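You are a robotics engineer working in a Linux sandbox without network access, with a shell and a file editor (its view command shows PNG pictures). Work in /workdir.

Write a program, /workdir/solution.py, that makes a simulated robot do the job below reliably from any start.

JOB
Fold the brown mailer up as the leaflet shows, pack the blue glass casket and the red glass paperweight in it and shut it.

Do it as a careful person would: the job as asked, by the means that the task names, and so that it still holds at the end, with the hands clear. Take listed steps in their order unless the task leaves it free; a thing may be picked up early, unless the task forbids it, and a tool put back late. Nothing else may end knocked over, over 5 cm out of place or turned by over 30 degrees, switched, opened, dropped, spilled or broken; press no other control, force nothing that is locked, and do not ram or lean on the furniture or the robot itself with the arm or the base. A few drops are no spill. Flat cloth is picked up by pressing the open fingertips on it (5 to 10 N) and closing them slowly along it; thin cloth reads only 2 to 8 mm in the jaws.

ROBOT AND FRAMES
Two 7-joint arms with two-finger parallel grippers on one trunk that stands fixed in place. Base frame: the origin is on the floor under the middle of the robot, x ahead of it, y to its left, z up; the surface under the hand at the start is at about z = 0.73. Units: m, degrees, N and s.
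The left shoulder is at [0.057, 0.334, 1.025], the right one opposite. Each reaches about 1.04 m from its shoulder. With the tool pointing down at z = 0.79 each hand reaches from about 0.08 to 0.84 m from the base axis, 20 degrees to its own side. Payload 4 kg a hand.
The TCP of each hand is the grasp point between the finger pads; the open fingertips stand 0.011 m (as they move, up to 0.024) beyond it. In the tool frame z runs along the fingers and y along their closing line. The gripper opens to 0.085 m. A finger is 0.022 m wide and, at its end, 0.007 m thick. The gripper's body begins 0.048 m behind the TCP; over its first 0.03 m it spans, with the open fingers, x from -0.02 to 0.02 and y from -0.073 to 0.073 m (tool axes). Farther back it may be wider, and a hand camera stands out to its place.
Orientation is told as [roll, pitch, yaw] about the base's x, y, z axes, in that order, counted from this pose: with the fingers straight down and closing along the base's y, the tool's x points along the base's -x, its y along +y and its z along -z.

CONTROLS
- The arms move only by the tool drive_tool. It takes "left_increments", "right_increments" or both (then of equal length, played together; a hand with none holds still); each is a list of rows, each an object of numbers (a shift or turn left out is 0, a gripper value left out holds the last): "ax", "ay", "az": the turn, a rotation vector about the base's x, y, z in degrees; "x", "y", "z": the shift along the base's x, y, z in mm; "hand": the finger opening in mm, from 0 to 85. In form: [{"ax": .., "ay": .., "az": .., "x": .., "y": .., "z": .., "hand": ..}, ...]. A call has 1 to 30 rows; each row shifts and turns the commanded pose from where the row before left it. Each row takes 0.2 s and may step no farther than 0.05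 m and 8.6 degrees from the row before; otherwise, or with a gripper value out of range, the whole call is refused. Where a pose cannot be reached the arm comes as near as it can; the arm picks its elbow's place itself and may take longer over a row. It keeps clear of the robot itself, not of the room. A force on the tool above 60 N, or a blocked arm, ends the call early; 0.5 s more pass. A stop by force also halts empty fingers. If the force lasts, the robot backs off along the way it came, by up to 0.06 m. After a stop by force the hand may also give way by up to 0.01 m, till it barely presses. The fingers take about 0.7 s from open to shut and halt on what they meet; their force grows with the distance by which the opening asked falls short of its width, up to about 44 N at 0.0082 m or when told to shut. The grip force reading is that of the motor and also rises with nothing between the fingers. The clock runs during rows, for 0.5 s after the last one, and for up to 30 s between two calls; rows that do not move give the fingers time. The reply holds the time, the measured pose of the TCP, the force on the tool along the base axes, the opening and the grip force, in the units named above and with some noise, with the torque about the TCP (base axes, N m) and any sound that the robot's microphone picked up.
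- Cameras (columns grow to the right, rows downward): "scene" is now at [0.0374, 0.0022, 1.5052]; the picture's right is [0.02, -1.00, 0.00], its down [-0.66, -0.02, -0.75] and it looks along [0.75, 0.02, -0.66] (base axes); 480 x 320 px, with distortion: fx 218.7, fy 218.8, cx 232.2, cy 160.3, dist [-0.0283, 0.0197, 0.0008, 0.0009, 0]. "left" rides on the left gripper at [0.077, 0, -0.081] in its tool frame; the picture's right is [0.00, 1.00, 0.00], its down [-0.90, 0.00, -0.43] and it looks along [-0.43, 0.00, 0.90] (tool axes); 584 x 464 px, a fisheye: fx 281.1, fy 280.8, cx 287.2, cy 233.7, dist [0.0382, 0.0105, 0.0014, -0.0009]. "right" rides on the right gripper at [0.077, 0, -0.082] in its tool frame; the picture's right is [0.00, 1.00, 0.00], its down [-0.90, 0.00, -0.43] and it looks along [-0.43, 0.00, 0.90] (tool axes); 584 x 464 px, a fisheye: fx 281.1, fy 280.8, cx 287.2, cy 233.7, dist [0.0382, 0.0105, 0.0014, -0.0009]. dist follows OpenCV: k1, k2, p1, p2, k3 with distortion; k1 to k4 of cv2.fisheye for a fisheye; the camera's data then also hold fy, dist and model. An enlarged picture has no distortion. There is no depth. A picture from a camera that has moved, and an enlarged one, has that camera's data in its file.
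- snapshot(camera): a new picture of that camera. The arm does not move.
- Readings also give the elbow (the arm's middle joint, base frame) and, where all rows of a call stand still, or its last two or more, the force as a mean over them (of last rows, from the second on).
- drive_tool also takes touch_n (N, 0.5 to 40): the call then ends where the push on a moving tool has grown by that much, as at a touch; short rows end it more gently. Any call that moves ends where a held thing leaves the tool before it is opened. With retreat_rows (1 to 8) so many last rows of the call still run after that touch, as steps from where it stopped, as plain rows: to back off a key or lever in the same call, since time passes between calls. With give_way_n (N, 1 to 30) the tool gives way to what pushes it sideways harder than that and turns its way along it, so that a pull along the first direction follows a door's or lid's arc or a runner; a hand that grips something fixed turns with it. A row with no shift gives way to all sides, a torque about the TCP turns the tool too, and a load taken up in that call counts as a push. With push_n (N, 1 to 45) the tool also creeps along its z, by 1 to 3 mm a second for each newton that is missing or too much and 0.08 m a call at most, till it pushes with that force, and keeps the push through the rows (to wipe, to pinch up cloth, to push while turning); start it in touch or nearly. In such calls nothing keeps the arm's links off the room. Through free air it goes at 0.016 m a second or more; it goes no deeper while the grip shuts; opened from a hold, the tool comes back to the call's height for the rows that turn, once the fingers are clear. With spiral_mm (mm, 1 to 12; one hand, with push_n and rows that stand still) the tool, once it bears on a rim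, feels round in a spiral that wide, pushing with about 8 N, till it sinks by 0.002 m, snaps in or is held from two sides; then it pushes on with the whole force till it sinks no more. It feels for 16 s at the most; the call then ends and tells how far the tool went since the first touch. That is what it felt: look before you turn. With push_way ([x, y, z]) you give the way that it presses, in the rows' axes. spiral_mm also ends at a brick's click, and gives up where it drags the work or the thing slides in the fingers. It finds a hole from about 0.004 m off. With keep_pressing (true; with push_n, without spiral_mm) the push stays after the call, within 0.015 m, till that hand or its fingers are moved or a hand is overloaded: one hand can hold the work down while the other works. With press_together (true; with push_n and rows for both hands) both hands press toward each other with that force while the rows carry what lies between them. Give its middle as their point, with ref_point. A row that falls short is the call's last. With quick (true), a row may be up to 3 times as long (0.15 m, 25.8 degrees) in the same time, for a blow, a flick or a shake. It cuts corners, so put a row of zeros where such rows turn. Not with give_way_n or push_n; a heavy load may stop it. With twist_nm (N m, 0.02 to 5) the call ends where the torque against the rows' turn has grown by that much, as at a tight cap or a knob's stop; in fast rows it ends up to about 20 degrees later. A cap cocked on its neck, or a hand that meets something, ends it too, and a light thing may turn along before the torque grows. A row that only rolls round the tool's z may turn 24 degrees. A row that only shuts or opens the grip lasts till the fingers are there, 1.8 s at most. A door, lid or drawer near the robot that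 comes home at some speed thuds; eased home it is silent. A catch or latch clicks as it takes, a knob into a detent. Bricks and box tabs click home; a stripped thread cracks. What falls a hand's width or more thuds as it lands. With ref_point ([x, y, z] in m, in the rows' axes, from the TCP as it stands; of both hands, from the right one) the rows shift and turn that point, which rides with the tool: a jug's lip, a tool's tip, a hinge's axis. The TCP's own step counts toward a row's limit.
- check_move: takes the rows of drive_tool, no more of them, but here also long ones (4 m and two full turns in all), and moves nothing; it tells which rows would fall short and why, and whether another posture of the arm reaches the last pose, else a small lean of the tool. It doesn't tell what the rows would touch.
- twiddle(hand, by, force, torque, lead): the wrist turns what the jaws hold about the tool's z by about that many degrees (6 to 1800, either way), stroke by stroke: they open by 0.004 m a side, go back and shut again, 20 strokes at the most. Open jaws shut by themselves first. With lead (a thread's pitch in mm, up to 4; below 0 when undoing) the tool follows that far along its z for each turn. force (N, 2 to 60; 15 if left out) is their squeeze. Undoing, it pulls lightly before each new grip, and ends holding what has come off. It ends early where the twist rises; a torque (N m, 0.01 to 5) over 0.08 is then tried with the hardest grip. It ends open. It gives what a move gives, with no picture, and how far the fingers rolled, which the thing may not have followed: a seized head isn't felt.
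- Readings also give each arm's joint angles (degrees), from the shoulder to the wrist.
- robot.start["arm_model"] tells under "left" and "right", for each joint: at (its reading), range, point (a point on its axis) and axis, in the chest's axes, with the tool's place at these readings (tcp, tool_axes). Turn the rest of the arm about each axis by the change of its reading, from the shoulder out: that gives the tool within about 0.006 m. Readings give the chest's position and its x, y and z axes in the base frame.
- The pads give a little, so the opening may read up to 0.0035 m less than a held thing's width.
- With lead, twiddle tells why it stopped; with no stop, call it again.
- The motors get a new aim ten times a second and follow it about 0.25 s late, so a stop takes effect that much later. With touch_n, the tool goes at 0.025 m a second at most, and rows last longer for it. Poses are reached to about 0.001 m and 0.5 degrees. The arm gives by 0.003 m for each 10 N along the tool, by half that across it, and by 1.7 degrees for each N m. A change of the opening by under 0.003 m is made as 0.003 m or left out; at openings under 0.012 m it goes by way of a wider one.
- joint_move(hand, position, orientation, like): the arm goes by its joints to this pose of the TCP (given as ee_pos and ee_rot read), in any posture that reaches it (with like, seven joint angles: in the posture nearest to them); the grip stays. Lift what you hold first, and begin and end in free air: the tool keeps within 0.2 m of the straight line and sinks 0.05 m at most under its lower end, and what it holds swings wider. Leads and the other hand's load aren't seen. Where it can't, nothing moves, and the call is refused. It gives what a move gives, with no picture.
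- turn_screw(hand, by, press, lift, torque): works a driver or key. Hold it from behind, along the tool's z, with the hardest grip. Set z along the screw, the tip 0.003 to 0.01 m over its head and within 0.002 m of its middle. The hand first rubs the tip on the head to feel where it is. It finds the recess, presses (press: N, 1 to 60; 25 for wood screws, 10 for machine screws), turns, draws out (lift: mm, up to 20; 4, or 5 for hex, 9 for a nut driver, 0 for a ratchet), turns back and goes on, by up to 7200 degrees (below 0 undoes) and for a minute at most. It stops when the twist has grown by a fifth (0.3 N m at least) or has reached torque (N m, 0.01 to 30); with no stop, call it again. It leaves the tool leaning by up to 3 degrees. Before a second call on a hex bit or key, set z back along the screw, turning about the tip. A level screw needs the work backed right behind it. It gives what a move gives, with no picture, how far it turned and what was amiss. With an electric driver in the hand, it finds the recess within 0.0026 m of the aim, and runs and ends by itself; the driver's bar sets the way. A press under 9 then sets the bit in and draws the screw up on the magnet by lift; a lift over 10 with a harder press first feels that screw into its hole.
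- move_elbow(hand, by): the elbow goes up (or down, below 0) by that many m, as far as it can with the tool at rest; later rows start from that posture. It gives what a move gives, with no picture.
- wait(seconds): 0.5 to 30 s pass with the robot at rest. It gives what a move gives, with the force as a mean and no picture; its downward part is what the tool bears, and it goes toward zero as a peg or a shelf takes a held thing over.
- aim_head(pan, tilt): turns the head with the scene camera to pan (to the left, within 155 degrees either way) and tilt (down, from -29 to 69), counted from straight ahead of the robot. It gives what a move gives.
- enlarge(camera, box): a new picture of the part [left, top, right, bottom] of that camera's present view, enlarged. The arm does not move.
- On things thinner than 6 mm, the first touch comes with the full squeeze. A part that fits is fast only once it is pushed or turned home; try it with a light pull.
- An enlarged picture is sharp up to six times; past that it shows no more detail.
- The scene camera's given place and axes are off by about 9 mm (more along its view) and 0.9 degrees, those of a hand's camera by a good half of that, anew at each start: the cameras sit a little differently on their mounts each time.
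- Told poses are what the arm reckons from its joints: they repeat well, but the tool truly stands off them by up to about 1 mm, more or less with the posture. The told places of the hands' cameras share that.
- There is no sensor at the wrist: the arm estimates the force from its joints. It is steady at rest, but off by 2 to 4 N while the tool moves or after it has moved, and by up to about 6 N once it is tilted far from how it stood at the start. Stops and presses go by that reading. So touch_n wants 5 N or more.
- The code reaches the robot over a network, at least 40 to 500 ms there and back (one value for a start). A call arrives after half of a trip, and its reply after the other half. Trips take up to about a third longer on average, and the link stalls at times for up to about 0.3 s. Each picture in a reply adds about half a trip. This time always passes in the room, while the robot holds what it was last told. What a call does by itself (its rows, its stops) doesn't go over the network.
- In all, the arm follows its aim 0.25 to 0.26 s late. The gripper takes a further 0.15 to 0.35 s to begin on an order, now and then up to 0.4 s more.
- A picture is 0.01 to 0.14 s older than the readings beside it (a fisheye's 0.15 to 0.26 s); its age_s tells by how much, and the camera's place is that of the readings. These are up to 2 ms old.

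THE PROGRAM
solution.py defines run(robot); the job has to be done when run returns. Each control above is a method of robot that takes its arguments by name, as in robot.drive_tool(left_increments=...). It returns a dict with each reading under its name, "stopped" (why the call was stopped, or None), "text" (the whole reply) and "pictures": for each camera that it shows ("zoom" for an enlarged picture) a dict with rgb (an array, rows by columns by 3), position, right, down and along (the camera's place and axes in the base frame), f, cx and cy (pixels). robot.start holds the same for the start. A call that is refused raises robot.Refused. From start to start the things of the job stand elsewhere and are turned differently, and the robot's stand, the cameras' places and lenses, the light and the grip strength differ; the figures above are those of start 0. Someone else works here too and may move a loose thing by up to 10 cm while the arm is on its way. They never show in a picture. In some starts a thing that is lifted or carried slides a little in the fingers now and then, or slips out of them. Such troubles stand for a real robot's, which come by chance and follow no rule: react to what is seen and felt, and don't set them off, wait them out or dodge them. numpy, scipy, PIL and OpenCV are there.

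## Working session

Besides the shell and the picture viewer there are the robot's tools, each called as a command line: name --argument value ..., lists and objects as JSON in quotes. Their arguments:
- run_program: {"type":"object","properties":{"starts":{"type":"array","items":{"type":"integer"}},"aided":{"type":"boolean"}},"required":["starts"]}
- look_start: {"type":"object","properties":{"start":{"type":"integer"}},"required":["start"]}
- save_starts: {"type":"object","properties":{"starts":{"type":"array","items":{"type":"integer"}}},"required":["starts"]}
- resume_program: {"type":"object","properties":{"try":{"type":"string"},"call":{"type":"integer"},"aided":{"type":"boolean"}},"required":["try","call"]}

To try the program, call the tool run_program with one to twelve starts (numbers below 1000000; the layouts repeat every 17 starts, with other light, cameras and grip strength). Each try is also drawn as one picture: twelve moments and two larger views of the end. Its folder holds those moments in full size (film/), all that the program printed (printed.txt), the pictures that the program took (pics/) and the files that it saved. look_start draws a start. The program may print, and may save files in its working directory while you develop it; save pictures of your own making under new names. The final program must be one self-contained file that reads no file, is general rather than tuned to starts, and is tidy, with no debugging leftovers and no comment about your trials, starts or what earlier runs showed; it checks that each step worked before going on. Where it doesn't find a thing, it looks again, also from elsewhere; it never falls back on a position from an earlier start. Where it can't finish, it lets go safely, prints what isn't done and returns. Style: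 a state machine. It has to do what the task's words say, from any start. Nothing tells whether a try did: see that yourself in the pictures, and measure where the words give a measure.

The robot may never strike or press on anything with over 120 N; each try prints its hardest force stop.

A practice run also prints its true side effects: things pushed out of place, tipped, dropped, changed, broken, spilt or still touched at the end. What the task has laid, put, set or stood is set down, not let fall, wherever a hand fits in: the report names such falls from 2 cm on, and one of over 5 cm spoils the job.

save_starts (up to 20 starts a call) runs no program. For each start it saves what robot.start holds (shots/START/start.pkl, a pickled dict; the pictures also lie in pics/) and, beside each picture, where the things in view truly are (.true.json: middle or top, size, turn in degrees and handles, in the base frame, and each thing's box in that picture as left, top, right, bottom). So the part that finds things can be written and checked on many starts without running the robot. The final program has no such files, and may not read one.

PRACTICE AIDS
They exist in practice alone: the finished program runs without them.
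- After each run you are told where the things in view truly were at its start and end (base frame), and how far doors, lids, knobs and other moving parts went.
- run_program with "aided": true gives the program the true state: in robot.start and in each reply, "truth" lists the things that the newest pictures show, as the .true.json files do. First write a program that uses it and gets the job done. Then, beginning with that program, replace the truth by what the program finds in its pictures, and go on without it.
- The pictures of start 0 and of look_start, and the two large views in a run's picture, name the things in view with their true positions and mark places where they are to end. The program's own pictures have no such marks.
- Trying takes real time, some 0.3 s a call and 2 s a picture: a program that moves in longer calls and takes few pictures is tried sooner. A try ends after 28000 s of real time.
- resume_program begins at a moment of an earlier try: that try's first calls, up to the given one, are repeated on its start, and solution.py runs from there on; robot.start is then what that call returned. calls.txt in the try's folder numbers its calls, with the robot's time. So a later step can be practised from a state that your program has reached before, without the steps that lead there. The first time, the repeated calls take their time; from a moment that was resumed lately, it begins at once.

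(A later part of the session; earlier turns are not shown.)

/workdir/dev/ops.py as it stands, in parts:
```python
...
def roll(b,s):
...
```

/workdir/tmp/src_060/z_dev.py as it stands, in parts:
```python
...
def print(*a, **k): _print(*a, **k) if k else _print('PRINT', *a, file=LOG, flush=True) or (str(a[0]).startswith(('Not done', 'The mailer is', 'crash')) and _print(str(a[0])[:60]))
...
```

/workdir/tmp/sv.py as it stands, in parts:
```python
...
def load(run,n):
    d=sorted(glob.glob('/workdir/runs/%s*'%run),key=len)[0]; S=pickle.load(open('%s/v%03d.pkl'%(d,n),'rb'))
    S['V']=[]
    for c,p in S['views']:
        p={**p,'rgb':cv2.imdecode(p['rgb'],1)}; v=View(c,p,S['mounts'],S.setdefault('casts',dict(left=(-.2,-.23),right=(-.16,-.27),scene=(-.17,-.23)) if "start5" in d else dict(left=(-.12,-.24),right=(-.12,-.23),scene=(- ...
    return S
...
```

```bash
cd /workdir; sed -n 360,460p runs/060_start41/log.txt | cut -c1-230
```

```text
SEE 46 grab_wall:1158 at [476.1 217.2 -89.1] moved [ 6.1 -1.4  0.2] err [-0.9 -0.8  0.9] n=249 q=0.97 
  grab_wall:1159 946 r[85 -23 48] F[-1 1 0] w10 e1 q-5/33/40/97 
  draw_near:1539 948 r[86 -25 48] F[-2 2 -1] w10 e1 q-3/38/26/102 
  release_wall:1164 950 r[135 -55 133] F[-2 3 -1] w36 e1 q-10/34/33/109 tR=92
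  release_wall:1165 957 r[226 -50 156] F[0 1 -1] w36 e15 q23/-23/50/-13 
  release_wall:1165 959 r[241 -48 160] F[-1 0 -1] w36 e2 q41/-34/58/-76 
  release_wall:1165 960 ELBOW r[241 -48 160] F[-1 1 -2] w36 e2 q34/-30/56/-79 
  check_near:1543 965 l[-22 -70 215] F[1 0 0] w0 e3 q-41/21/53/-58 
  check_near:1543 967 ELBOW l[-22 -70 214] F[0 -1 0] w0 e2 q-11/11/51/-49 
  check_near:1543 971 l[-299 -70 216] F[1 -1 0] w0 e1 q11/-2/47/12 
SEE 47 check_near:1543 at [473.8 131.4 -82.7] moved [-1.2  1.4  0.3] err [-1.2  1.4  0.3] n=744 q=0.87 
STATE pack the casket call 483 try 1
  pick_up:1549 977 r[288 -89 123] F[-2 2 0] w36 e1 q17/-10/33/-17 
THING 48 blue 0.66 [ 499.9 -146.3  764. ] err [-1.1  0.7  0. ] 0 tilt 0
  pick_up:1549 981 r[300 -72 122] F[1 2 0] w36 e0 q0/-1/33/31 
THING 49 blue 0.62 [ 498.9 -145.3  764. ] err [-2.1  1.7  0. ] 0 tilt 0
THING 49 blue 0.66 [ 499.9 -146.3  764. ] err [-1.1  0.7  0. ] 0 tilt 0
THING 49 blue 0.62 [ 498.9 -145.3  764. ] err [-2.1  1.7  0. ] 0 tilt 0
THING 49 blue 0.81 [ 499.9 -145.8  759.6] err [-1.1  1.2 -4.4] 0 tilt 0
THING 49 blue 0.74 [ 499.9 -145.8  759.6] err [-1.1  1.2 -4.4] 0 tilt 0
  pick_up:1563 986 r[278 -9 76] F[1 1 1] w85 e1 q-1/10/50/51 
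THING 50 blue 0.57 [ 499.9 -146.8  759.6] err [-1.1  0.2 -4.4] 0 tilt 0
  pick_up:1567 988 r[278 -9 50] F[-2 2 2] w85 e1 q-1/10/46/51 
  pick_up:1568 990 r[278 -9 18] F[0 2 1] w85 e0 q-1/11/42/50 
  pick_up:1570 992 r[278 -9 17] F[-1 2 0] w54 e1 q-1/11/43/50 
  pack:1606 994 r[278 -9 63] F[-1 2 -1] w54 e1 q-2/10/49/51 
  pack:1607 998 r[185 -41 70] F[-1 0 0] w42 e1 q-21/30/17/99 STOP stopped in row 16 (right hand): the held thing left the tool; the commanded pose is now th
FAIL pack the casket pack Setback('stopped in row 16 (right hand): the held thing left the tool; the commanded pose is now the measured one')
PRINT pack the casket: stopped in row 16 (right hand): the held thing left the tool; the commanded pose is now the measured one
  withdraw:1192 999 l[-298 -68 261] F[1 0 0] w0 e1 q11/-1/56/11 
  withdraw:1192 1002 JM l[-414 -22 246] F[1 0 -1] w0 e127 q-23/7/67/24 
  withdraw:1192 1003 r[198 -59 145] F[-1 1 -1] w0 e1 q-33/23/28/106 
  withdraw:1192 1004 r[198 -59 260] F[-2 0 -3] w0 e1 q-43/11/49/117 
  withdraw:1192 1010 JM r[515 -160 246] F[-1 1 1] w0 e327 q3/0/64/13 
  check_packed:1617 1015 l[-22 -70 216] F[1 -1 0] w0 e2 q-40/20/53/-58 
  check_packed:1617 1017 ELBOW l[-22 -70 216] F[0 -1 0] w0 e2 q-1/8/51/-46 
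  check_packed:1617 1022 l[-299 -69 215] F[2 0 0] w0 e1 q21/-2/47/12 
SEE 51 check_packed:1618 at [473.7 131.4 -82.9] moved [-0.1  0.1 -0.1] err [-1.3  1.4  0.1] n=671 q=0.85 
THING 52 blue -0.00 [408.9 105.6 757. ] err [-16.1 107.6   3. ] -78 tilt 0
FAIL pack the casket check_packed Setback('the blue glass casket is not in its place')
PRINT pack the casket: the blue glass casket is not in its place
  withdraw:1192 1025 l[-299 -71 260] F[1 0 0] w0 e1 q20/0/56/10 
  withdraw:1192 1028 JM l[-414 -22 245] F[1 -1 0] w0 e128 q-22/7/67/24 
STATE pack the casket call 512 try 2
  pick_up:1549 1032 r[159 -148 120] F[-1 1 0] w0 e1 q-12/9/33/-38 
THING 53 blue 0.34 [419.1  -2.3 764. ] err [-5.9 -0.3 10. ] 0 tilt 0
  pick_up:1549 1037 r[164 -115 121] F[-1 0 -2] w0 e1 q-27/20/37/10 
  pick_up:1549 1038 ELBOW r[164 -116 121] F[-1 1 -1] w0 e0 q-11/8/35/21 
THING 54 blue 0.34 [418.1   1.7 764. ] err [-6.9  3.7 10. ] 0 tilt 0
THING 54 blue 0.34 [419.1  -2.3 764. ] err [-5.9 -0.3 10. ] 0 tilt 0
THING 54 blue 0.34 [418.1   1.7 764. ] err [-6.9  3.7 10. ] 0 tilt 0
THING 54 blue 0.98 [424.2  -0.8 747.3] err [-0.8  1.2 -6.7] 0 tilt 0
THING 54 blue 0.99 [424.2  -0.8 747.3] err [-0.8  1.2 -6.7] 0 tilt 0
  pick_up:1563 1044 r[123 -65 68] F[0 -2 10] w86 e5 q8/-16/51/-40 
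THING 55 blue 0.46 [426.2  -1.8 747.3] err [ 1.2  0.2 -6.7] 0 tilt 0
  pick_up:1567 1046 r[123 -60 49] F[3 0 29] w80 e14 q7/-16/49/-39 
  pick_up:1568 1048 r[126 -55 40] F[-2 1 2] w85 e36 q7/-16/47/-38 li=-1 STOP stopped in row 3 (right hand): the force on the tool changed by as much as was asked; the 
FAIL pack the casket pack Setback('the fingers do not pass beside the blue glass casket')
PRINT pack the casket: the fingers do not pass beside the blue glass casket
  let_go:1178 1050 r[125 -58 26] F[-1 1 1] w85 e2 q6/-16/45/-38 
  withdraw:1192 1051 r[131 -49 106] F[-2 2 0] w85 e0 q8/-14/56/-40 
  withdraw:1192 1052 r[132 -49 260] F[0 0 1] w85 e0 q9/-11/79/-44 
  withdraw:1192 1056 JM r[516 -159 259] F[0 1 -1] w85 e400 q11/-1/64/13 
  check_packed:1617 1060 l[-20 -71 215] F[1 0 0] w0 e1 q-39/20/53/-58 
  check_packed:1617 1062 ELBOW l[-19 -71 215] F[0 0 1] w0 e1 q-3/9/51/-47 
  check_packed:1617 1066 l[-301 -70 216] F[1 0 0] w0 e1 q20/-2/47/13 
SEE 56 check_packed:1618 at [494.6 205.1 -88.2] moved [20.9 73.6 -5.3] err [-1.4  1.1 -0.2] n=741 q=0.97 
THING 57 blue -0.00 [433.4 179.2 757. ] err [  8.4 181.2   3. ] -80 tilt 0
FAIL pack the casket check_packed Setback('the blue glass casket is not in its place')
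PRINT pack the casket: the blue glass casket is not in its place
  withdraw:1192 1069 l[-220 -120 260] F[1 1 -1] w0 e1 q18/0/56/10 
  withdraw:1192 1072 JM l[-338 -84 245] F[1 0 0] w0 e126 q-22/6/67/24 
STATE pack the casket call 538 try 3
  pick_up:1549 1076 r[247 -158 134] F[-1 0 -1] w85 e1 q-11/8/33/-37 
THING 58 blue 0.36 [427.   -3.5 764. ] err [ 2.  -1.5 10. ] 0 tilt 0
  pick_up:1549 1080 r[248 -117 134] F[0 1 0] w85 e1 q-25/18/37/12 
  pick_up:1549 1082 ELBOW r[248 -117 134] F[-1 1 0] w85 e1 q-15/10/36/19 
THING 59 blue 0.38 [419.    1.5 764. ] err [-6.   3.5 10. ] 0 tilt 0
THING 59 blue 0.36 [427.   -3.5 764. ] err [ 2.  -1.5 10. ] 0 tilt 0
THING 59 blue 0.38 [419.    1.5 764. ] err [-6.   3.5 10. ] 0 tilt 0
THING 59 blue 0.84 [425.2   0.7 740.4] err [  0.2   2.7 -13.6] 2 tilt 0
THING 59 blue 0.88 [425.2  -2.3 740.4] err [  0.2  -0.3 -13.6] 2 tilt 0
  pick_up:1563 1087 r[204 -78 69] F[0 0 2] w70 e1 q5/-11/54/-40 
THING 60 blue 0.53 [429.   -2.2 752.8] err [ 4.  -0.2 -1.2] 0 tilt 0
  pick_up:1567 1090 r[203 -77 44] F[1 1 2] w70 e1 q4/-11/50/-39 
  pick_up:1568 1092 r[203 -78 11] F[-1 1 0] w70 e1 q4/-12/46/-38 
  pick_up:1570 1094 r[204 -77 11] F[-2 1 0] w54 e0 q4/-12/47/-38 
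  pack:1606 1096 r[204 -77 56] F[-1 1 -2] w54 e0 q4/-11/52/-39 
  pack:1607 1101 r[185 -41 72] F[0 0 -3] w54 e0 q-27/44/26/74 
  pack:1607 1102 ELBOW r[185 -41 72] F[0 0 -2] w54 e0 q-19/33/23/84 
SEE 61 pack:1608 at [494.6 204.8 -88.1] moved [-0.  -0.3  0.1] err [-1.4  0.8 -0.1] n=295 q=0.99 
  pack:1611 1107 r[-26 0 110] F[-1 1 -2] w54 e0 q-36/33/52/110 
  set_down:1581 1111 r[-34 5 20] F[-1 2 1] w54 e1 q-32/36/44/108 
  set_down:1586 1113 r[-35 4 17] F[-1 0 0] w61 e2 q-32/36/44/108 
  set_down:1587 1115 r[-8 -11 112] F[-2 0 -2] w60 e2 q-36/33/50/109 
  pack:1614 1117 r[229 -71 148] F[-3 1 -1] w61 e2 q-47/28/34/119 
  check_packed:1617 1120 l[-20 -70 216] F[0 -2 -1] w0 e1 q-37/14/49/-33 
  check_packed:1617 1121 ELBOW l[-20 -70 216] F[0 -1 -1] w0 e1 q-36/14/49/-33 
  check_packed:1617 1124 l[-300 -70 215] F[3 0 0] w0 e1 q-24/0/49/25 
SEE 62 check_packed:1618 at [494.7 205.3 -88.2] moved [ 0.1  0.4 -0.1] err [-1.3  1.3 -0.2] n=415 q=0.99 
THING 63 blue 0.78 [494.5 240.4 757. ] err [-1.5  0.4  0. ] 0 tilt 0
```

```bash
cd /workdir; grep -H "pack.*STOP\|FAIL pack\|set_down.*STOP.*left the tool" runs/05[3-9]_*/log.txt runs/060_*/log.txt | cut -c1-200; echo; awk '/STATE pack the paperweight/,/STATE fold the tuck/' runs/060_start39/log.txt | cut -c1-190 | grep -v "check_packed:1617\|withdraw"
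```

```text
runs/057_start17/log.txt:FAIL pack the paperweight pack Setback('the red glass paperweight has moved')
runs/057_start17/log.txt:FAIL pack the paperweight check_packed Setback('the red glass paperweight is not in its place')
runs/057_start17/log.txt:  pack:1585 1115 r[206 -14 69] F[-1 1 0] w41 e35 q-39/46/64/113 STOP stopped in row 23 (right hand): the held thing left the tool; the commanded pose is now th
runs/057_start17/log.txt:FAIL pack the paperweight pack Setback('stopped in row 23 (right hand): the held thing left the tool; the commanded pose is now the measured one')
runs/057_start17/log.txt:FAIL pack the paperweight check_packed Setback('the red glass paperweight is not in its place')
runs/060_start39/log.txt:  pack:1607 1025 r[299 8 65] F[0 -2 0] w41 e133 q17/-23/51/-50 STOP stopped in row 1 (right hand): the held thing left the tool; the commanded pose is now the
runs/060_start39/log.txt:FAIL pack the paperweight pack Setback('stopped in row 1 (right hand): the held thing left the tool; the commanded pose is now the measured one')
runs/060_start39/log.txt:FAIL pack the paperweight check_packed Setback('the red glass paperweight is not in its place')
runs/060_start39/log.txt:  pack:1606 1073 r[303 7 61] F[1 -3 1] w41 e1 q7/-16/48/-59 STOP stopped in row 4 (right hand): the held thing left the tool; the commanded pose is now the
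runs/060_start39/log.txt:FAIL pack the paperweight pack Setback('stopped in row 4 (right hand): the held thing left the tool; the commanded pose is now the measured one')
runs/060_start39/log.txt:FAIL pack the paperweight check_packed Setback('the red glass paperweight is not in its place')
runs/060_start41/log.txt:  pack:1607 998 r[185 -41 70] F[-1 0 0] w42 e1 q-21/30/17/99 STOP stopped in row 16 (right hand): the held thing left the tool; the commanded pose is now th
runs/060_start41/log.txt:FAIL pack the casket pack Setback('stopped in row 16 (right hand): the held thing left the tool; the commanded pose is now the measured one')
runs/060_start41/log.txt:FAIL pack the casket check_packed Setback('the blue glass casket is not in its place')
runs/060_start41/log.txt:FAIL pack the casket pack Setback('the fingers do not pass beside the blue glass casket')
runs/060_start41/log.txt:FAIL pack the casket check_packed Setback('the blue glass casket is not in its place')

STATE pack the paperweight call 491 try 1
  pick_up:1549 1006 r[297 -76 125] F[-1 -3 2] w60 e1 q9/-5/32/-23 
THING 54 red  1.34 [ 512.8 -167.5  761. ] err [-0.2 -1.5  0. ] 0 tilt 0
  pick_up:1549 1010 r[320 -58 124] F[-2 -2 1] w60 e0 q-4/2/33/27 
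THING 55 red  1.18 [ 512.8 -167.5  761. ] err [-0.2 -1.5  0. ] 0 tilt 0
THING 55 red  1.34 [ 512.8 -167.5  761. ] err [-0.2 -1.5  0. ] 0 tilt 0
THING 55 red  1.18 [ 512.8 -167.5  761. ] err [-0.2 -1.5  0. ] 0 tilt 0
THING 55 red  1.34 [ 512.8 -167.5  761. ] err [-0.2 -1.5  0. ] 0 tilt 0
THING 55 red  1.18 [ 512.8 -167.5  761. ] err [-0.2 -1.5  0. ] 0 tilt 0
  pick_up:1563 1017 r[299 8 80] F[1 -2 2] w85 e1 q18/-24/51/-51 
THING 56 red  1.14 [ 515.8 -168.5  761. ] err [ 2.8 -2.5  0. ] 0 tilt 0
  pick_up:1567 1019 r[300 9 54] F[-1 -1 4] w85 e1 q17/-25/48/-50 
  pick_up:1568 1021 r[300 8 22] F[0 -2 0] w85 e0 q15/-27/44/-48 
  pick_up:1570 1023 r[300 9 22] F[0 -2 -1] w53 e1 q16/-26/45/-49 
  pack:1606 1025 r[300 8 68] F[-2 -2 0] w53 e1 q17/-24/51/-51 
  pack:1607 1025 r[299 8 65] F[0 -2 0] w41 e133 q17/-23/51/-50 STOP stopped in row 1 (right hand): the held thing left the tool; the commanded pose is now the
FAIL pack the paperweight pack Setback('stopped in row 1 (right hand): the held thing left the tool; the commanded pose is now the measured one')
PRINT pack the paperweight: stopped in row 1 (right hand): the held thing left the tool; the commanded pose is now the measured one
SEE 57 check_packed:1618 at [470.8 129.4 -83.5] moved [0.1 0.  0. ] err [-0.2 -1.6 -0.5] n=382 q=0.88 
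THING 58 red  -0.00 [414.7  31.1 754. ] err [-97.3 200.1  -7. ] -34 tilt 0
FAIL pack the paperweight check_packed Setback('the red glass paperweight is not in its place')
PRINT pack the paperweight: the red glass paperweight is not in its place
STATE pack the paperweight call 519 try 2
  pick_up:1549 1055 r[306 -84 118] F[0 -2 1] w0 e1 q-2/2/32/-31 
THING 59 red  1.29 [ 511.  -171.5  761. ] err [-1.  -2.5  0. ] 0 tilt 0
  pick_up:1549 1059 r[323 -60 119] F[-1 -2 2] w0 e1 q-17/11/33/18 
THING 60 red  1.18 [ 512.  -170.5  761. ] err [-0.  -1.5  0. ] 0 tilt 0
THING 60 red  1.29 [ 511.  -171.5  761. ] err [-1.  -2.5  0. ] 0 tilt 0
THING 60 red  1.18 [ 512.  -170.5  761. ] err [-0.  -1.5  0. ] 0 tilt 0
THING 60 red  1.18 [ 512.1 -170.9  756.6] err [ 0.1 -1.9 -4.4] 0 tilt 0
THING 60 red  1.18 [ 512.1 -170.9  756.6] err [ 0.1 -1.9 -4.4] 0 tilt 0
  pick_up:1563 1066 r[303 7 74] F[0 -2 2] w85 e1 q7/-16/47/-59 
THING 61 red  1.13 [ 513.1 -169.9  756.6] err [ 1.1 -0.9 -4.4] 0 tilt 0
  pick_up:1567 1068 r[303 7 50] F[1 -3 3] w85 e0 q6/-17/45/-58 
  pick_up:1568 1070 r[303 7 18] F[0 -1 3] w85 e0 q6/-18/41/-57 
  pick_up:1570 1072 r[303 7 18] F[0 -1 -1] w53 e0 q6/-18/42/-57 
  pack:1606 1073 r[303 7 61] F[1 -3 1] w41 e1 q7/-16/48/-59 STOP stopped in row 4 (right hand): the held thing left the tool; the commanded pose is now the
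FAIL pack the paperweight pack Setback('stopped in row 4 (right hand): the held thing left the tool; the commanded pose is now the measured one')
PRINT pack the paperweight: stopped in row 4 (right hand): the held thing left the tool; the commanded pose is now the measured one
SEE 62 check_packed:1618 at [470.8 129.4 -83.5] moved [ 0. -0.  0.] err [-0.2 -1.6 -0.5] n=386 q=0.89 
THING 63 red  -0.00 [414.7  31.1 754. ] err [-99.3 203.1  -7. ] -31 tilt 0
FAIL pack the paperweight check_packed Setback('the red glass paperweight is not in its place')
PRINT pack the paperweight: the red glass paperweight is not in its place
STATE pack the paperweight call 544 try 3
  pick_up:1549 1101 r[309 -83 119] F[1 -2 -1] w0 e2 q0/1/32/-29 
THING 64 red  1.29 [ 512.5 -174.4  761. ] err [-1.5 -2.4  0. ] -1 tilt 0
  pick_up:1549 1105 r[326 -59 117] F[-1 -3 1] w0 e1 q-18/12/33/17 
THING 65 red  1.20 [ 512.5 -173.4  761. ] err [-1.5 -1.4  0. ] -1 tilt 0
THING 65 red  1.29 [ 512.5 -174.4  761. ] err [-1.5 -2.4  0. ] -1 tilt 0
THING 65 red  1.20 [ 512.5 -173.4  761. ] err [-1.5 -1.4  0. ] -1 tilt 0
THING 65 red  1.22 [ 513.1 -173.8  757. ] err [-0.9 -1.8 -4. ] -1 tilt 0
THING 65 red  1.18 [ 513.1 -173.8  757. ] err [-0.9 -1.8 -4. ] -1 tilt 0
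  pick_up:1563 1112 r[306 7 76] F[0 -4 1] w69 e0 q7/-17/48/-62 
THING 66 red  1.09 [ 515.1 -172.8  757. ] err [ 1.1 -0.8 -4. ] -1 tilt 0
  pick_up:1567 1115 r[306 7 51] F[-1 -3 4] w69 e0 q7/-17/45/-61 
  pick_up:1568 1117 r[306 7 17] F[0 -2 3] w69 e1 q6/-19/40/-60 
  pick_up:1570 1120 r[306 8 18] F[0 -1 1] w53 e0 q6/-18/41/-60 
  pack:1606 1121 r[306 7 62] F[0 -2 -1] w53 e1 q8/-17/47/-62 
  pack:1607 1128 r[215 -27 71] F[0 -2 1] w53 e35 q-40/43/61/91 
  pack:1607 1129 r[184 -39 73] F[0 -2 -1] w53 e2 q-38/44/67/86 
  pack:1607 1130 ELBOW r[184 -39 73] F[1 -4 -1] w53 e2 q-19/30/60/96 
SEE 67 pack:1608 at [471.  130.4 -83.4] moved [0.3 1.  0. ] err [ 0.  -0.6 -0.4] n=181 q=0.84 
  pack:1611 1135 r[23 0 109] F[0 -3 0] w53 e1 q-24/34/76/116 
  set_down:1581 1140 r[30 4 19] F[1 -1 0] w53 e1 q-22/37/65/112 
  set_down:1586 1141 r[31 4 17] F[1 -1 2] w59 e1 q-22/37/65/112 
  set_down:1587 1144 r[10 -10 112] F[0 -2 3] w59 e2 q-24/34/76/115 
  pack:1614 1146 r[232 -70 149] F[-2 -2 1] w59 e2 q-27/34/57/118 
SEE 68 check_packed:1618 at [470.7 129.3 -83.5] moved [-0.3 -1.1 -0. ] err [-0.3 -1.7 -0.5] n=365 q=0.88 
THING 69 red  1.16 [479.7  98.  754. ] err [-0.3 -1.   0. ] -1 tilt 0
STATE fold the tuck call 575 try 1
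```

```bash
cd /workdir; grep -c "" runs/060_*/log.txt; grep -H "^FAIL" runs/060_*/log.txt | cut -c1-190; cat tmp/refit.py; cat tmp/things.py; cat tmp/sum.py
```

```text
runs/060_start34/log.txt:516
runs/060_start35/log.txt:517
runs/060_start36/log.txt:512
runs/060_start37/log.txt:512
runs/060_start38/log.txt:505
runs/060_start39/log.txt:569
runs/060_start40/log.txt:513
runs/060_start41/log.txt:579
runs/060_start46/log.txt:516
runs/060_start47/log.txt:538
runs/060_start49/log.txt:521
runs/060_start50/log.txt:541
runs/060_start39/log.txt:FAIL pack the paperweight pack Setback('stopped in row 1 (right hand): the held thing left the tool; the commanded pose is now the measured one')
runs/060_start39/log.txt:FAIL pack the paperweight check_packed Setback('the red glass paperweight is not in its place')
runs/060_start39/log.txt:FAIL pack the paperweight pack Setback('stopped in row 4 (right hand): the held thing left the tool; the commanded pose is now the measured one')
runs/060_start39/log.txt:FAIL pack the paperweight check_packed Setback('the red glass paperweight is not in its place')
runs/060_start41/log.txt:FAIL pack the casket pack Setback('stopped in row 16 (right hand): the held thing left the tool; the commanded pose is now the measured one')
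runs/060_start41/log.txt:FAIL pack the casket check_packed Setback('the blue glass casket is not in its place')
runs/060_start41/log.txt:FAIL pack the casket pack Setback('the fingers do not pass beside the blue glass casket')
runs/060_start41/log.txt:FAIL pack the casket check_packed Setback('the blue glass casket is not in its place')
runs/060_start46/log.txt:FAIL lay the blank square check_square Setback('the blank does not yet lie square')
runs/060_start47/log.txt:FAIL lay the blank square check_square Setback('the blank does not yet lie square')
runs/060_start50/log.txt:FAIL lay the blank square check_square Setback('the blank does not yet lie square')
runs/060_start50/log.txt:FAIL lay the blank square check_square Setback('the blank does not yet lie square')
import sys,glob,os
sys.argv=sys.argv[:]
exec(open('/workdir/tmp/sv.py').read().split("if __name__")[0])
from multiprocessing import Pool
cv2.setNumThreads(1)
def one(f):
    run=f.split('/')[-2]; n=int(f[-7:-4]); S=load(run,n)
    if S['tag']=='thing' or S['angles'].get('back',0)<30: return None
    fr=Frame(*S['place']); out=[]
    for free in (tuple(S['free']), tuple(dict.fromkeys((*S['free'],'back')))):
        r=fit_mailer(S['V'],fr,S['angles'],free); out.append(np.r_[r.frame.place-S['tplace'],r.share,r.angles['back']-S['tang'].get('back',0)])
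    return run,n,S['tag'].split(':')[0],np.array(out)
fs=sorted(f for a in sys.argv[1:] for f in glob.glob('/workdir/runs/%s*/v*.pkl'%a))
with Pool(os.cpu_count()) as p: R=[r for r in p.map(one,fs,8) if r]
E=np.array([r[3] for r in R])
for k in (0,1): print(k,'p50',np.percentile(abs(E[:,k]),50,0).round(2),'p95',np.percentile(abs(E[:,k]),95,0).round(2),'max',abs(E[:,k]).max(0).round(1),'qmean',E[:,k,3].mean().round(3))
for r in R:
    if abs(r[3][:,:2]).max()>4.5: print(r[0],r[1],r[2],*r[3])
import pickle,glob,sys,numpy as np
np.set_printoptions(precision=1,suppress=True)
for d in sorted(glob.glob('/workdir/runs/%s*'%sys.argv[1])):
    fs=sorted(glob.glob(d+'/v*.pkl')); S=pickle.load(open(fs[-1],'rb')); T=S['truth']; o=[]
    for f in fs[::-1]:
        S=pickle.load(open(f,'rb'))
        if S['tag'].startswith('check_packed'): break
    T=S['truth']; x,y,yaw=S['tplace']; c,s=np.cos(np.radians(yaw)),np.sin(np.radians(yaw))
    for n in('blue glass casket','red glass paperweight'):
        t=T[n]; p=np.array(t['centre'])*1000-[x,y,730]; o.append('u%.0f v%.0f z%.0f yaw%.0f tilt %s'%(p[0]*c+p[1]*s,p[1]*c-p[0]*s,p[2],(t['yaw']-yaw+45)%90-45,t.get('tilt')))
    print(d[-2:],*o,sep=' | ')
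# summary of a batch: python3 tmp/sum.py 053
import sys,glob,re,os
import numpy as np
for d in sorted(glob.glob('/workdir/runs/%s*'%sys.argv[1]),key=lambda d:int(d.split('start')[1])):
    if not os.path.exists(d+'/log.txt'): continue
    L=open(d+'/log.txt').read().split('\n'); E=[];Q=[]; st=''
    out=[]
    for l in L:
        if l.startswith('STATE'): st=l
        m=re.search(r'err \[(.*?)\] n=(\d+) q=([\d.]+)',l)
        if m and l.startswith('SEE'): E.append([float(x) for x in m[1].split()]); Q.append(float(m[3]))
        m=re.search(r'moved \[(.*?)\]',l)
        if l.startswith('SEE') and m and 'square' not in l and np.abs([float(x) for x in m[1].split()]).max()>9: out.append('   '+l[:130])
        if l.startswith('FAIL'): out.append('   c'+re.search(r'call (\d+)',st)[1]+' '+l[5:].replace('Setback','')[:150])
        if l.startswith('Traceback') or 'Error' in l: out.append('   '+l[:150])
    E=np.abs(np.array(E)) if E else np.zeros((1,3))
    print(d.split('/')[-1],'| last',st[6:40],'| err p90',np.percentile(E,90,0).round(1),'max',E.max(0).round(1),'qmin',min(Q,default=0),'|',next((l[6:40] for l in L[::-1] if l.startswith('PRINT')),''))
    print('\n'.join(out[:int(os.environ.get('N',8))])) if out else None
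```

```bash
cd /workdir
cat > tmp/bk.py <<'E'
import pickle,glob,numpy as np
from collections import defaultdict
np.set_printoptions(precision=1,suppress=True,linewidth=200)
R=defaultdict(list)
for d in sorted(glob.glob('/workdir/runs/060*')):
    seen=defaultdict(int)
    for f in sorted(glob.glob(d+'/v*.pkl')):
        S=pickle.load(open(f,'rb')); t=S['tag'].split(':')[0]
        if t=='thing' or S['angles'].get('outerR',0)<40: continue
        seen[t]+=1
        R[(t,seen[t])].append([S['tang'].get('back',0),S['angles'].get('back',0),S['tang'].get('front',0),S['angles'].get('front',0),S['tang'].get('lid',0),S['tang'].get('wingL',0),S['angles'].get('wingL',0)])
for k,v in R.items():
    v=np.array(v)
    if len(v)>8: print(k,len(v),'min',v.min(0),'max',v.max(0))
E
python3 tmp/bk.py
```

```text
('check_side_up', 1) 12 min [83.9 86.9 85.7 85.3  1.2  1.1  0.6] max [85.9 88.4 87.3 89.   1.3  2.1  3.6]
('crease_top', 1) 12 min [83.9 85.1 85.7 85.3  1.2  1.1  0.6] max [85.9 87.1 87.3 89.   1.3  2.1  3.6]
('check_crease', 1) 12 min [82.8 85.  84.1 85.3  1.2  1.1  0.6] max [84.8 87.1 86.5 89.   1.3  2.1  3.6]
('roll_in', 1) 12 min [82.8 83.7 84.1 85.3  1.2  1.1  0.6] max [84.8 86.1 86.5 89.   1.3  2.1  3.6]
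('check_side_home', 1) 12 min [88.  83.7 88.  85.3  0.2  1.2  0.6] max [88.  85.9 88.1 89.   1.   2.2  3.6]
('hold', 1) 12 min [88.  83.7 88.  85.3  0.2  1.2  0.6] max [88.  85.9 88.1 89.   1.   2.2  3.6]
('pry', 1) 12 min [88.  83.7 87.4 85.3  0.2  1.3  0.6] max [88.1 85.9 88.1 89.   0.8  2.2  3.6]
('check_side_up', 2) 12 min [87.8 83.7 87.  85.3  0.2  1.3  0.6] max [88.2 85.9 88.2 89.   0.8  2.2  3.6]
('crease_top', 2) 12 min [87.9 83.7 87.  85.3  0.2  1.3  0.6] max [88.2 85.9 88.3 89.   0.8  2.3  3.6]
('check_crease', 2) 12 min [87.9 83.7 86.9 85.3  0.2  1.3  0.6] max [88.3 85.9 88.3 89.   0.8  2.3  3.6]
('roll_in', 2) 12 min [88.  83.7 86.9 85.3  0.2  1.3  0.6] max [88.3 85.9 88.4 89.   0.8  2.3  3.6]
('check_side_home', 2) 12 min [88.  83.7 88.1 85.3 -0.6  1.4  0.6] max [89.4 85.9 89.4 89.   0.9  2.3  3.6]
('grab_wall', 1) 12 min [89.1 89.  89.  89.  -0.6  1.4  0.6] max [89.4 89.  89.4 89.   0.6  2.3  3.6]
('check_near', 1) 12 min [89.2 89.  89.1 89.  -0.6  1.4  0.6] max [89.4 89.  89.4 89.   0.6  2.3  3.6]
('pack', 1) 12 min [89.  89.  89.1 89.  -0.6  1.4  0.6] max [89.4 89.  89.4 89.   0.6  2.6  3.6]
('check_packed', 1) 12 min [89.2 89.  89.1 89.  -0.6  1.4  0.6] max [89.4 89.  89.4 89.   0.6  2.3  3.6]
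('pack', 2) 12 min [89.  89.  89.1 89.  -0.6  1.4  0.6] max [89.4 89.  89.4 89.   0.6  2.6  3.6]
('check_packed', 2) 12 min [89.  89.  89.1 89.  -0.6  1.4  0.6] max [89.4 89.  89.4 89.   0.6  2.6  3.6]
('grab_wall', 2) 12 min [89.1 89.  89.1 89.  -0.6  1.4  0.6] max [89.4 89.  89.4 89.   0.6  2.6  3.6]
('fold_tuck', 1) 12 min [89.1 89.  89.2 89.  -0.6  1.4  0.6] max [89.4 89.  89.5 89.   0.6  2.6  3.6]
('check_tuck', 1) 12 min [89.1 89.  89.3 89.  -0.9  1.4  0.6] max [89.6 89.  89.6 89.   1.5  2.6  3.6]
('grab_wall', 3) 12 min [89.1 89.  89.3 89.  -0.9  1.4  0.6] max [89.6 89.  89.6 89.   1.5  2.6  3.6]
('fold_wing', 1) 12 min [89.2 89.  89.3 89.  -0.9  1.4  0.6] max [89.6 89.  89.6 89.   1.4  2.6  3.6]
('check_wing_in', 1) 12 min [89.1 89.  89.4 89.  -1.4  1.4  0.6] max [89.5 89.  89.6 89.  -1.3  2.6  3.6]
('grab_wall', 4) 12 min [89.1 89.  89.4 89.  -1.4  1.4  0.6] max [89.5 89.  89.6 89.  -1.3  2.6  3.6]
('fold_wing', 2) 12 min [89.2 89.  89.5 89.  -1.4  1.4  0.6] max [89.5 89.  89.7 89.  -1.2  2.7  3.6]
('check_wing_in', 2) 12 min [89.2 89.  89.5 89.  -1.3 84.9 84. ] max [89.7 89.  89.7 89.  -1.2 88.7 92. ]
('grab_wall', 5) 12 min [89.2 89.  89.5 89.  -1.3 84.9 85.3] max [89.7 89.  89.7 89.  -1.2 88.7 89.1]
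('shut_lid', 1) 12 min [89.3 89.  89.6 89.  -1.3 84.9 85.3] max [89.7 89.  89.7 89.  -1.  88.6 89.1]
('check_shut', 1) 12 min [91.  89.  89.3 89.  91.3 89.1 85.3] max [91.1 89.  89.3 89.  91.4 89.1 89.1]
```

```bash
cd /workdir; python3 tmp/things.py 060; cat tmp/ed.py; cat tmp/rl.sh; grep -n "STATE pack\|STATE draw\|STATE fold the tuck" runs/060_start34/log.txt
```

```text
34 | u-43 v0 z15 yaw1 tilt 0 | u30 v-1 z13 yaw0 tilt 0
35 | u-42 v6 z15 yaw-1 tilt 0 | u32 v5 z13 yaw0 tilt 0
36 | u-42 v2 z15 yaw1 tilt 0 | u32 v4 z13 yaw2 tilt 0
37 | u-41 v2 z15 yaw0 tilt 0 | u32 v5 z13 yaw2 tilt 0
38 | u-39 v3 z15 yaw0 tilt 0 | u34 v3 z13 yaw1 tilt 0
39 | u-40 v5 z15 yaw0 tilt 0 | u33 v5 z13 yaw0 tilt 0
40 | u-39 v7 z15 yaw-1 tilt 0 | u33 v4 z13 yaw0 tilt 0
41 | u-43 v2 z15 yaw1 tilt 0 | u31 v4 z13 yaw2 tilt 0
46 | u-41 v2 z15 yaw1 tilt 0 | u32 v3 z13 yaw0 tilt 0
47 | u-41 v7 z15 yaw0 tilt 0 | u33 v4 z13 yaw1 tilt 0
49 | u-43 v0 z15 yaw1 tilt 0 | u31 v3 z13 yaw1 tilt 0
50 | u-43 v-1 z15 yaw1 tilt 0 | u30 v-1 z13 yaw0 tilt 0
def ed(f,*pairs):
    p='/workdir/src/'+f; s=open(p).read()
    for a,b in zip(pairs[::2],pairs[1::2]):
        assert s.count(a)==1,(s.count(a),a); s=s.replace(a,b)
    open(p,'w').write(s)
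#!/bin/bash
# roll log
grep "|\|FAIL\|Trace\|Error\|SEE.*check_side" /workdir/runs/$1*/log.txt | sed 's/ q-\?[0-9]*\/[-0-9\/]*//; s/STOP stopped[^|]*/STOP/; s/ [a-z]*[RL]=[-0-9]*//g; s/ w[0-9]* e/ e/; s/^ *//; s/ [a-z][a-z]=[0-9]*//g' | cut -c1-130 | tail -n +${2:-1}
355:STATE draw the box near call 462 try 1
370:STATE pack the casket call 481 try 1
398:STATE pack the paperweight call 512 try 1
428:STATE fold the tuck call 546 try 1
```

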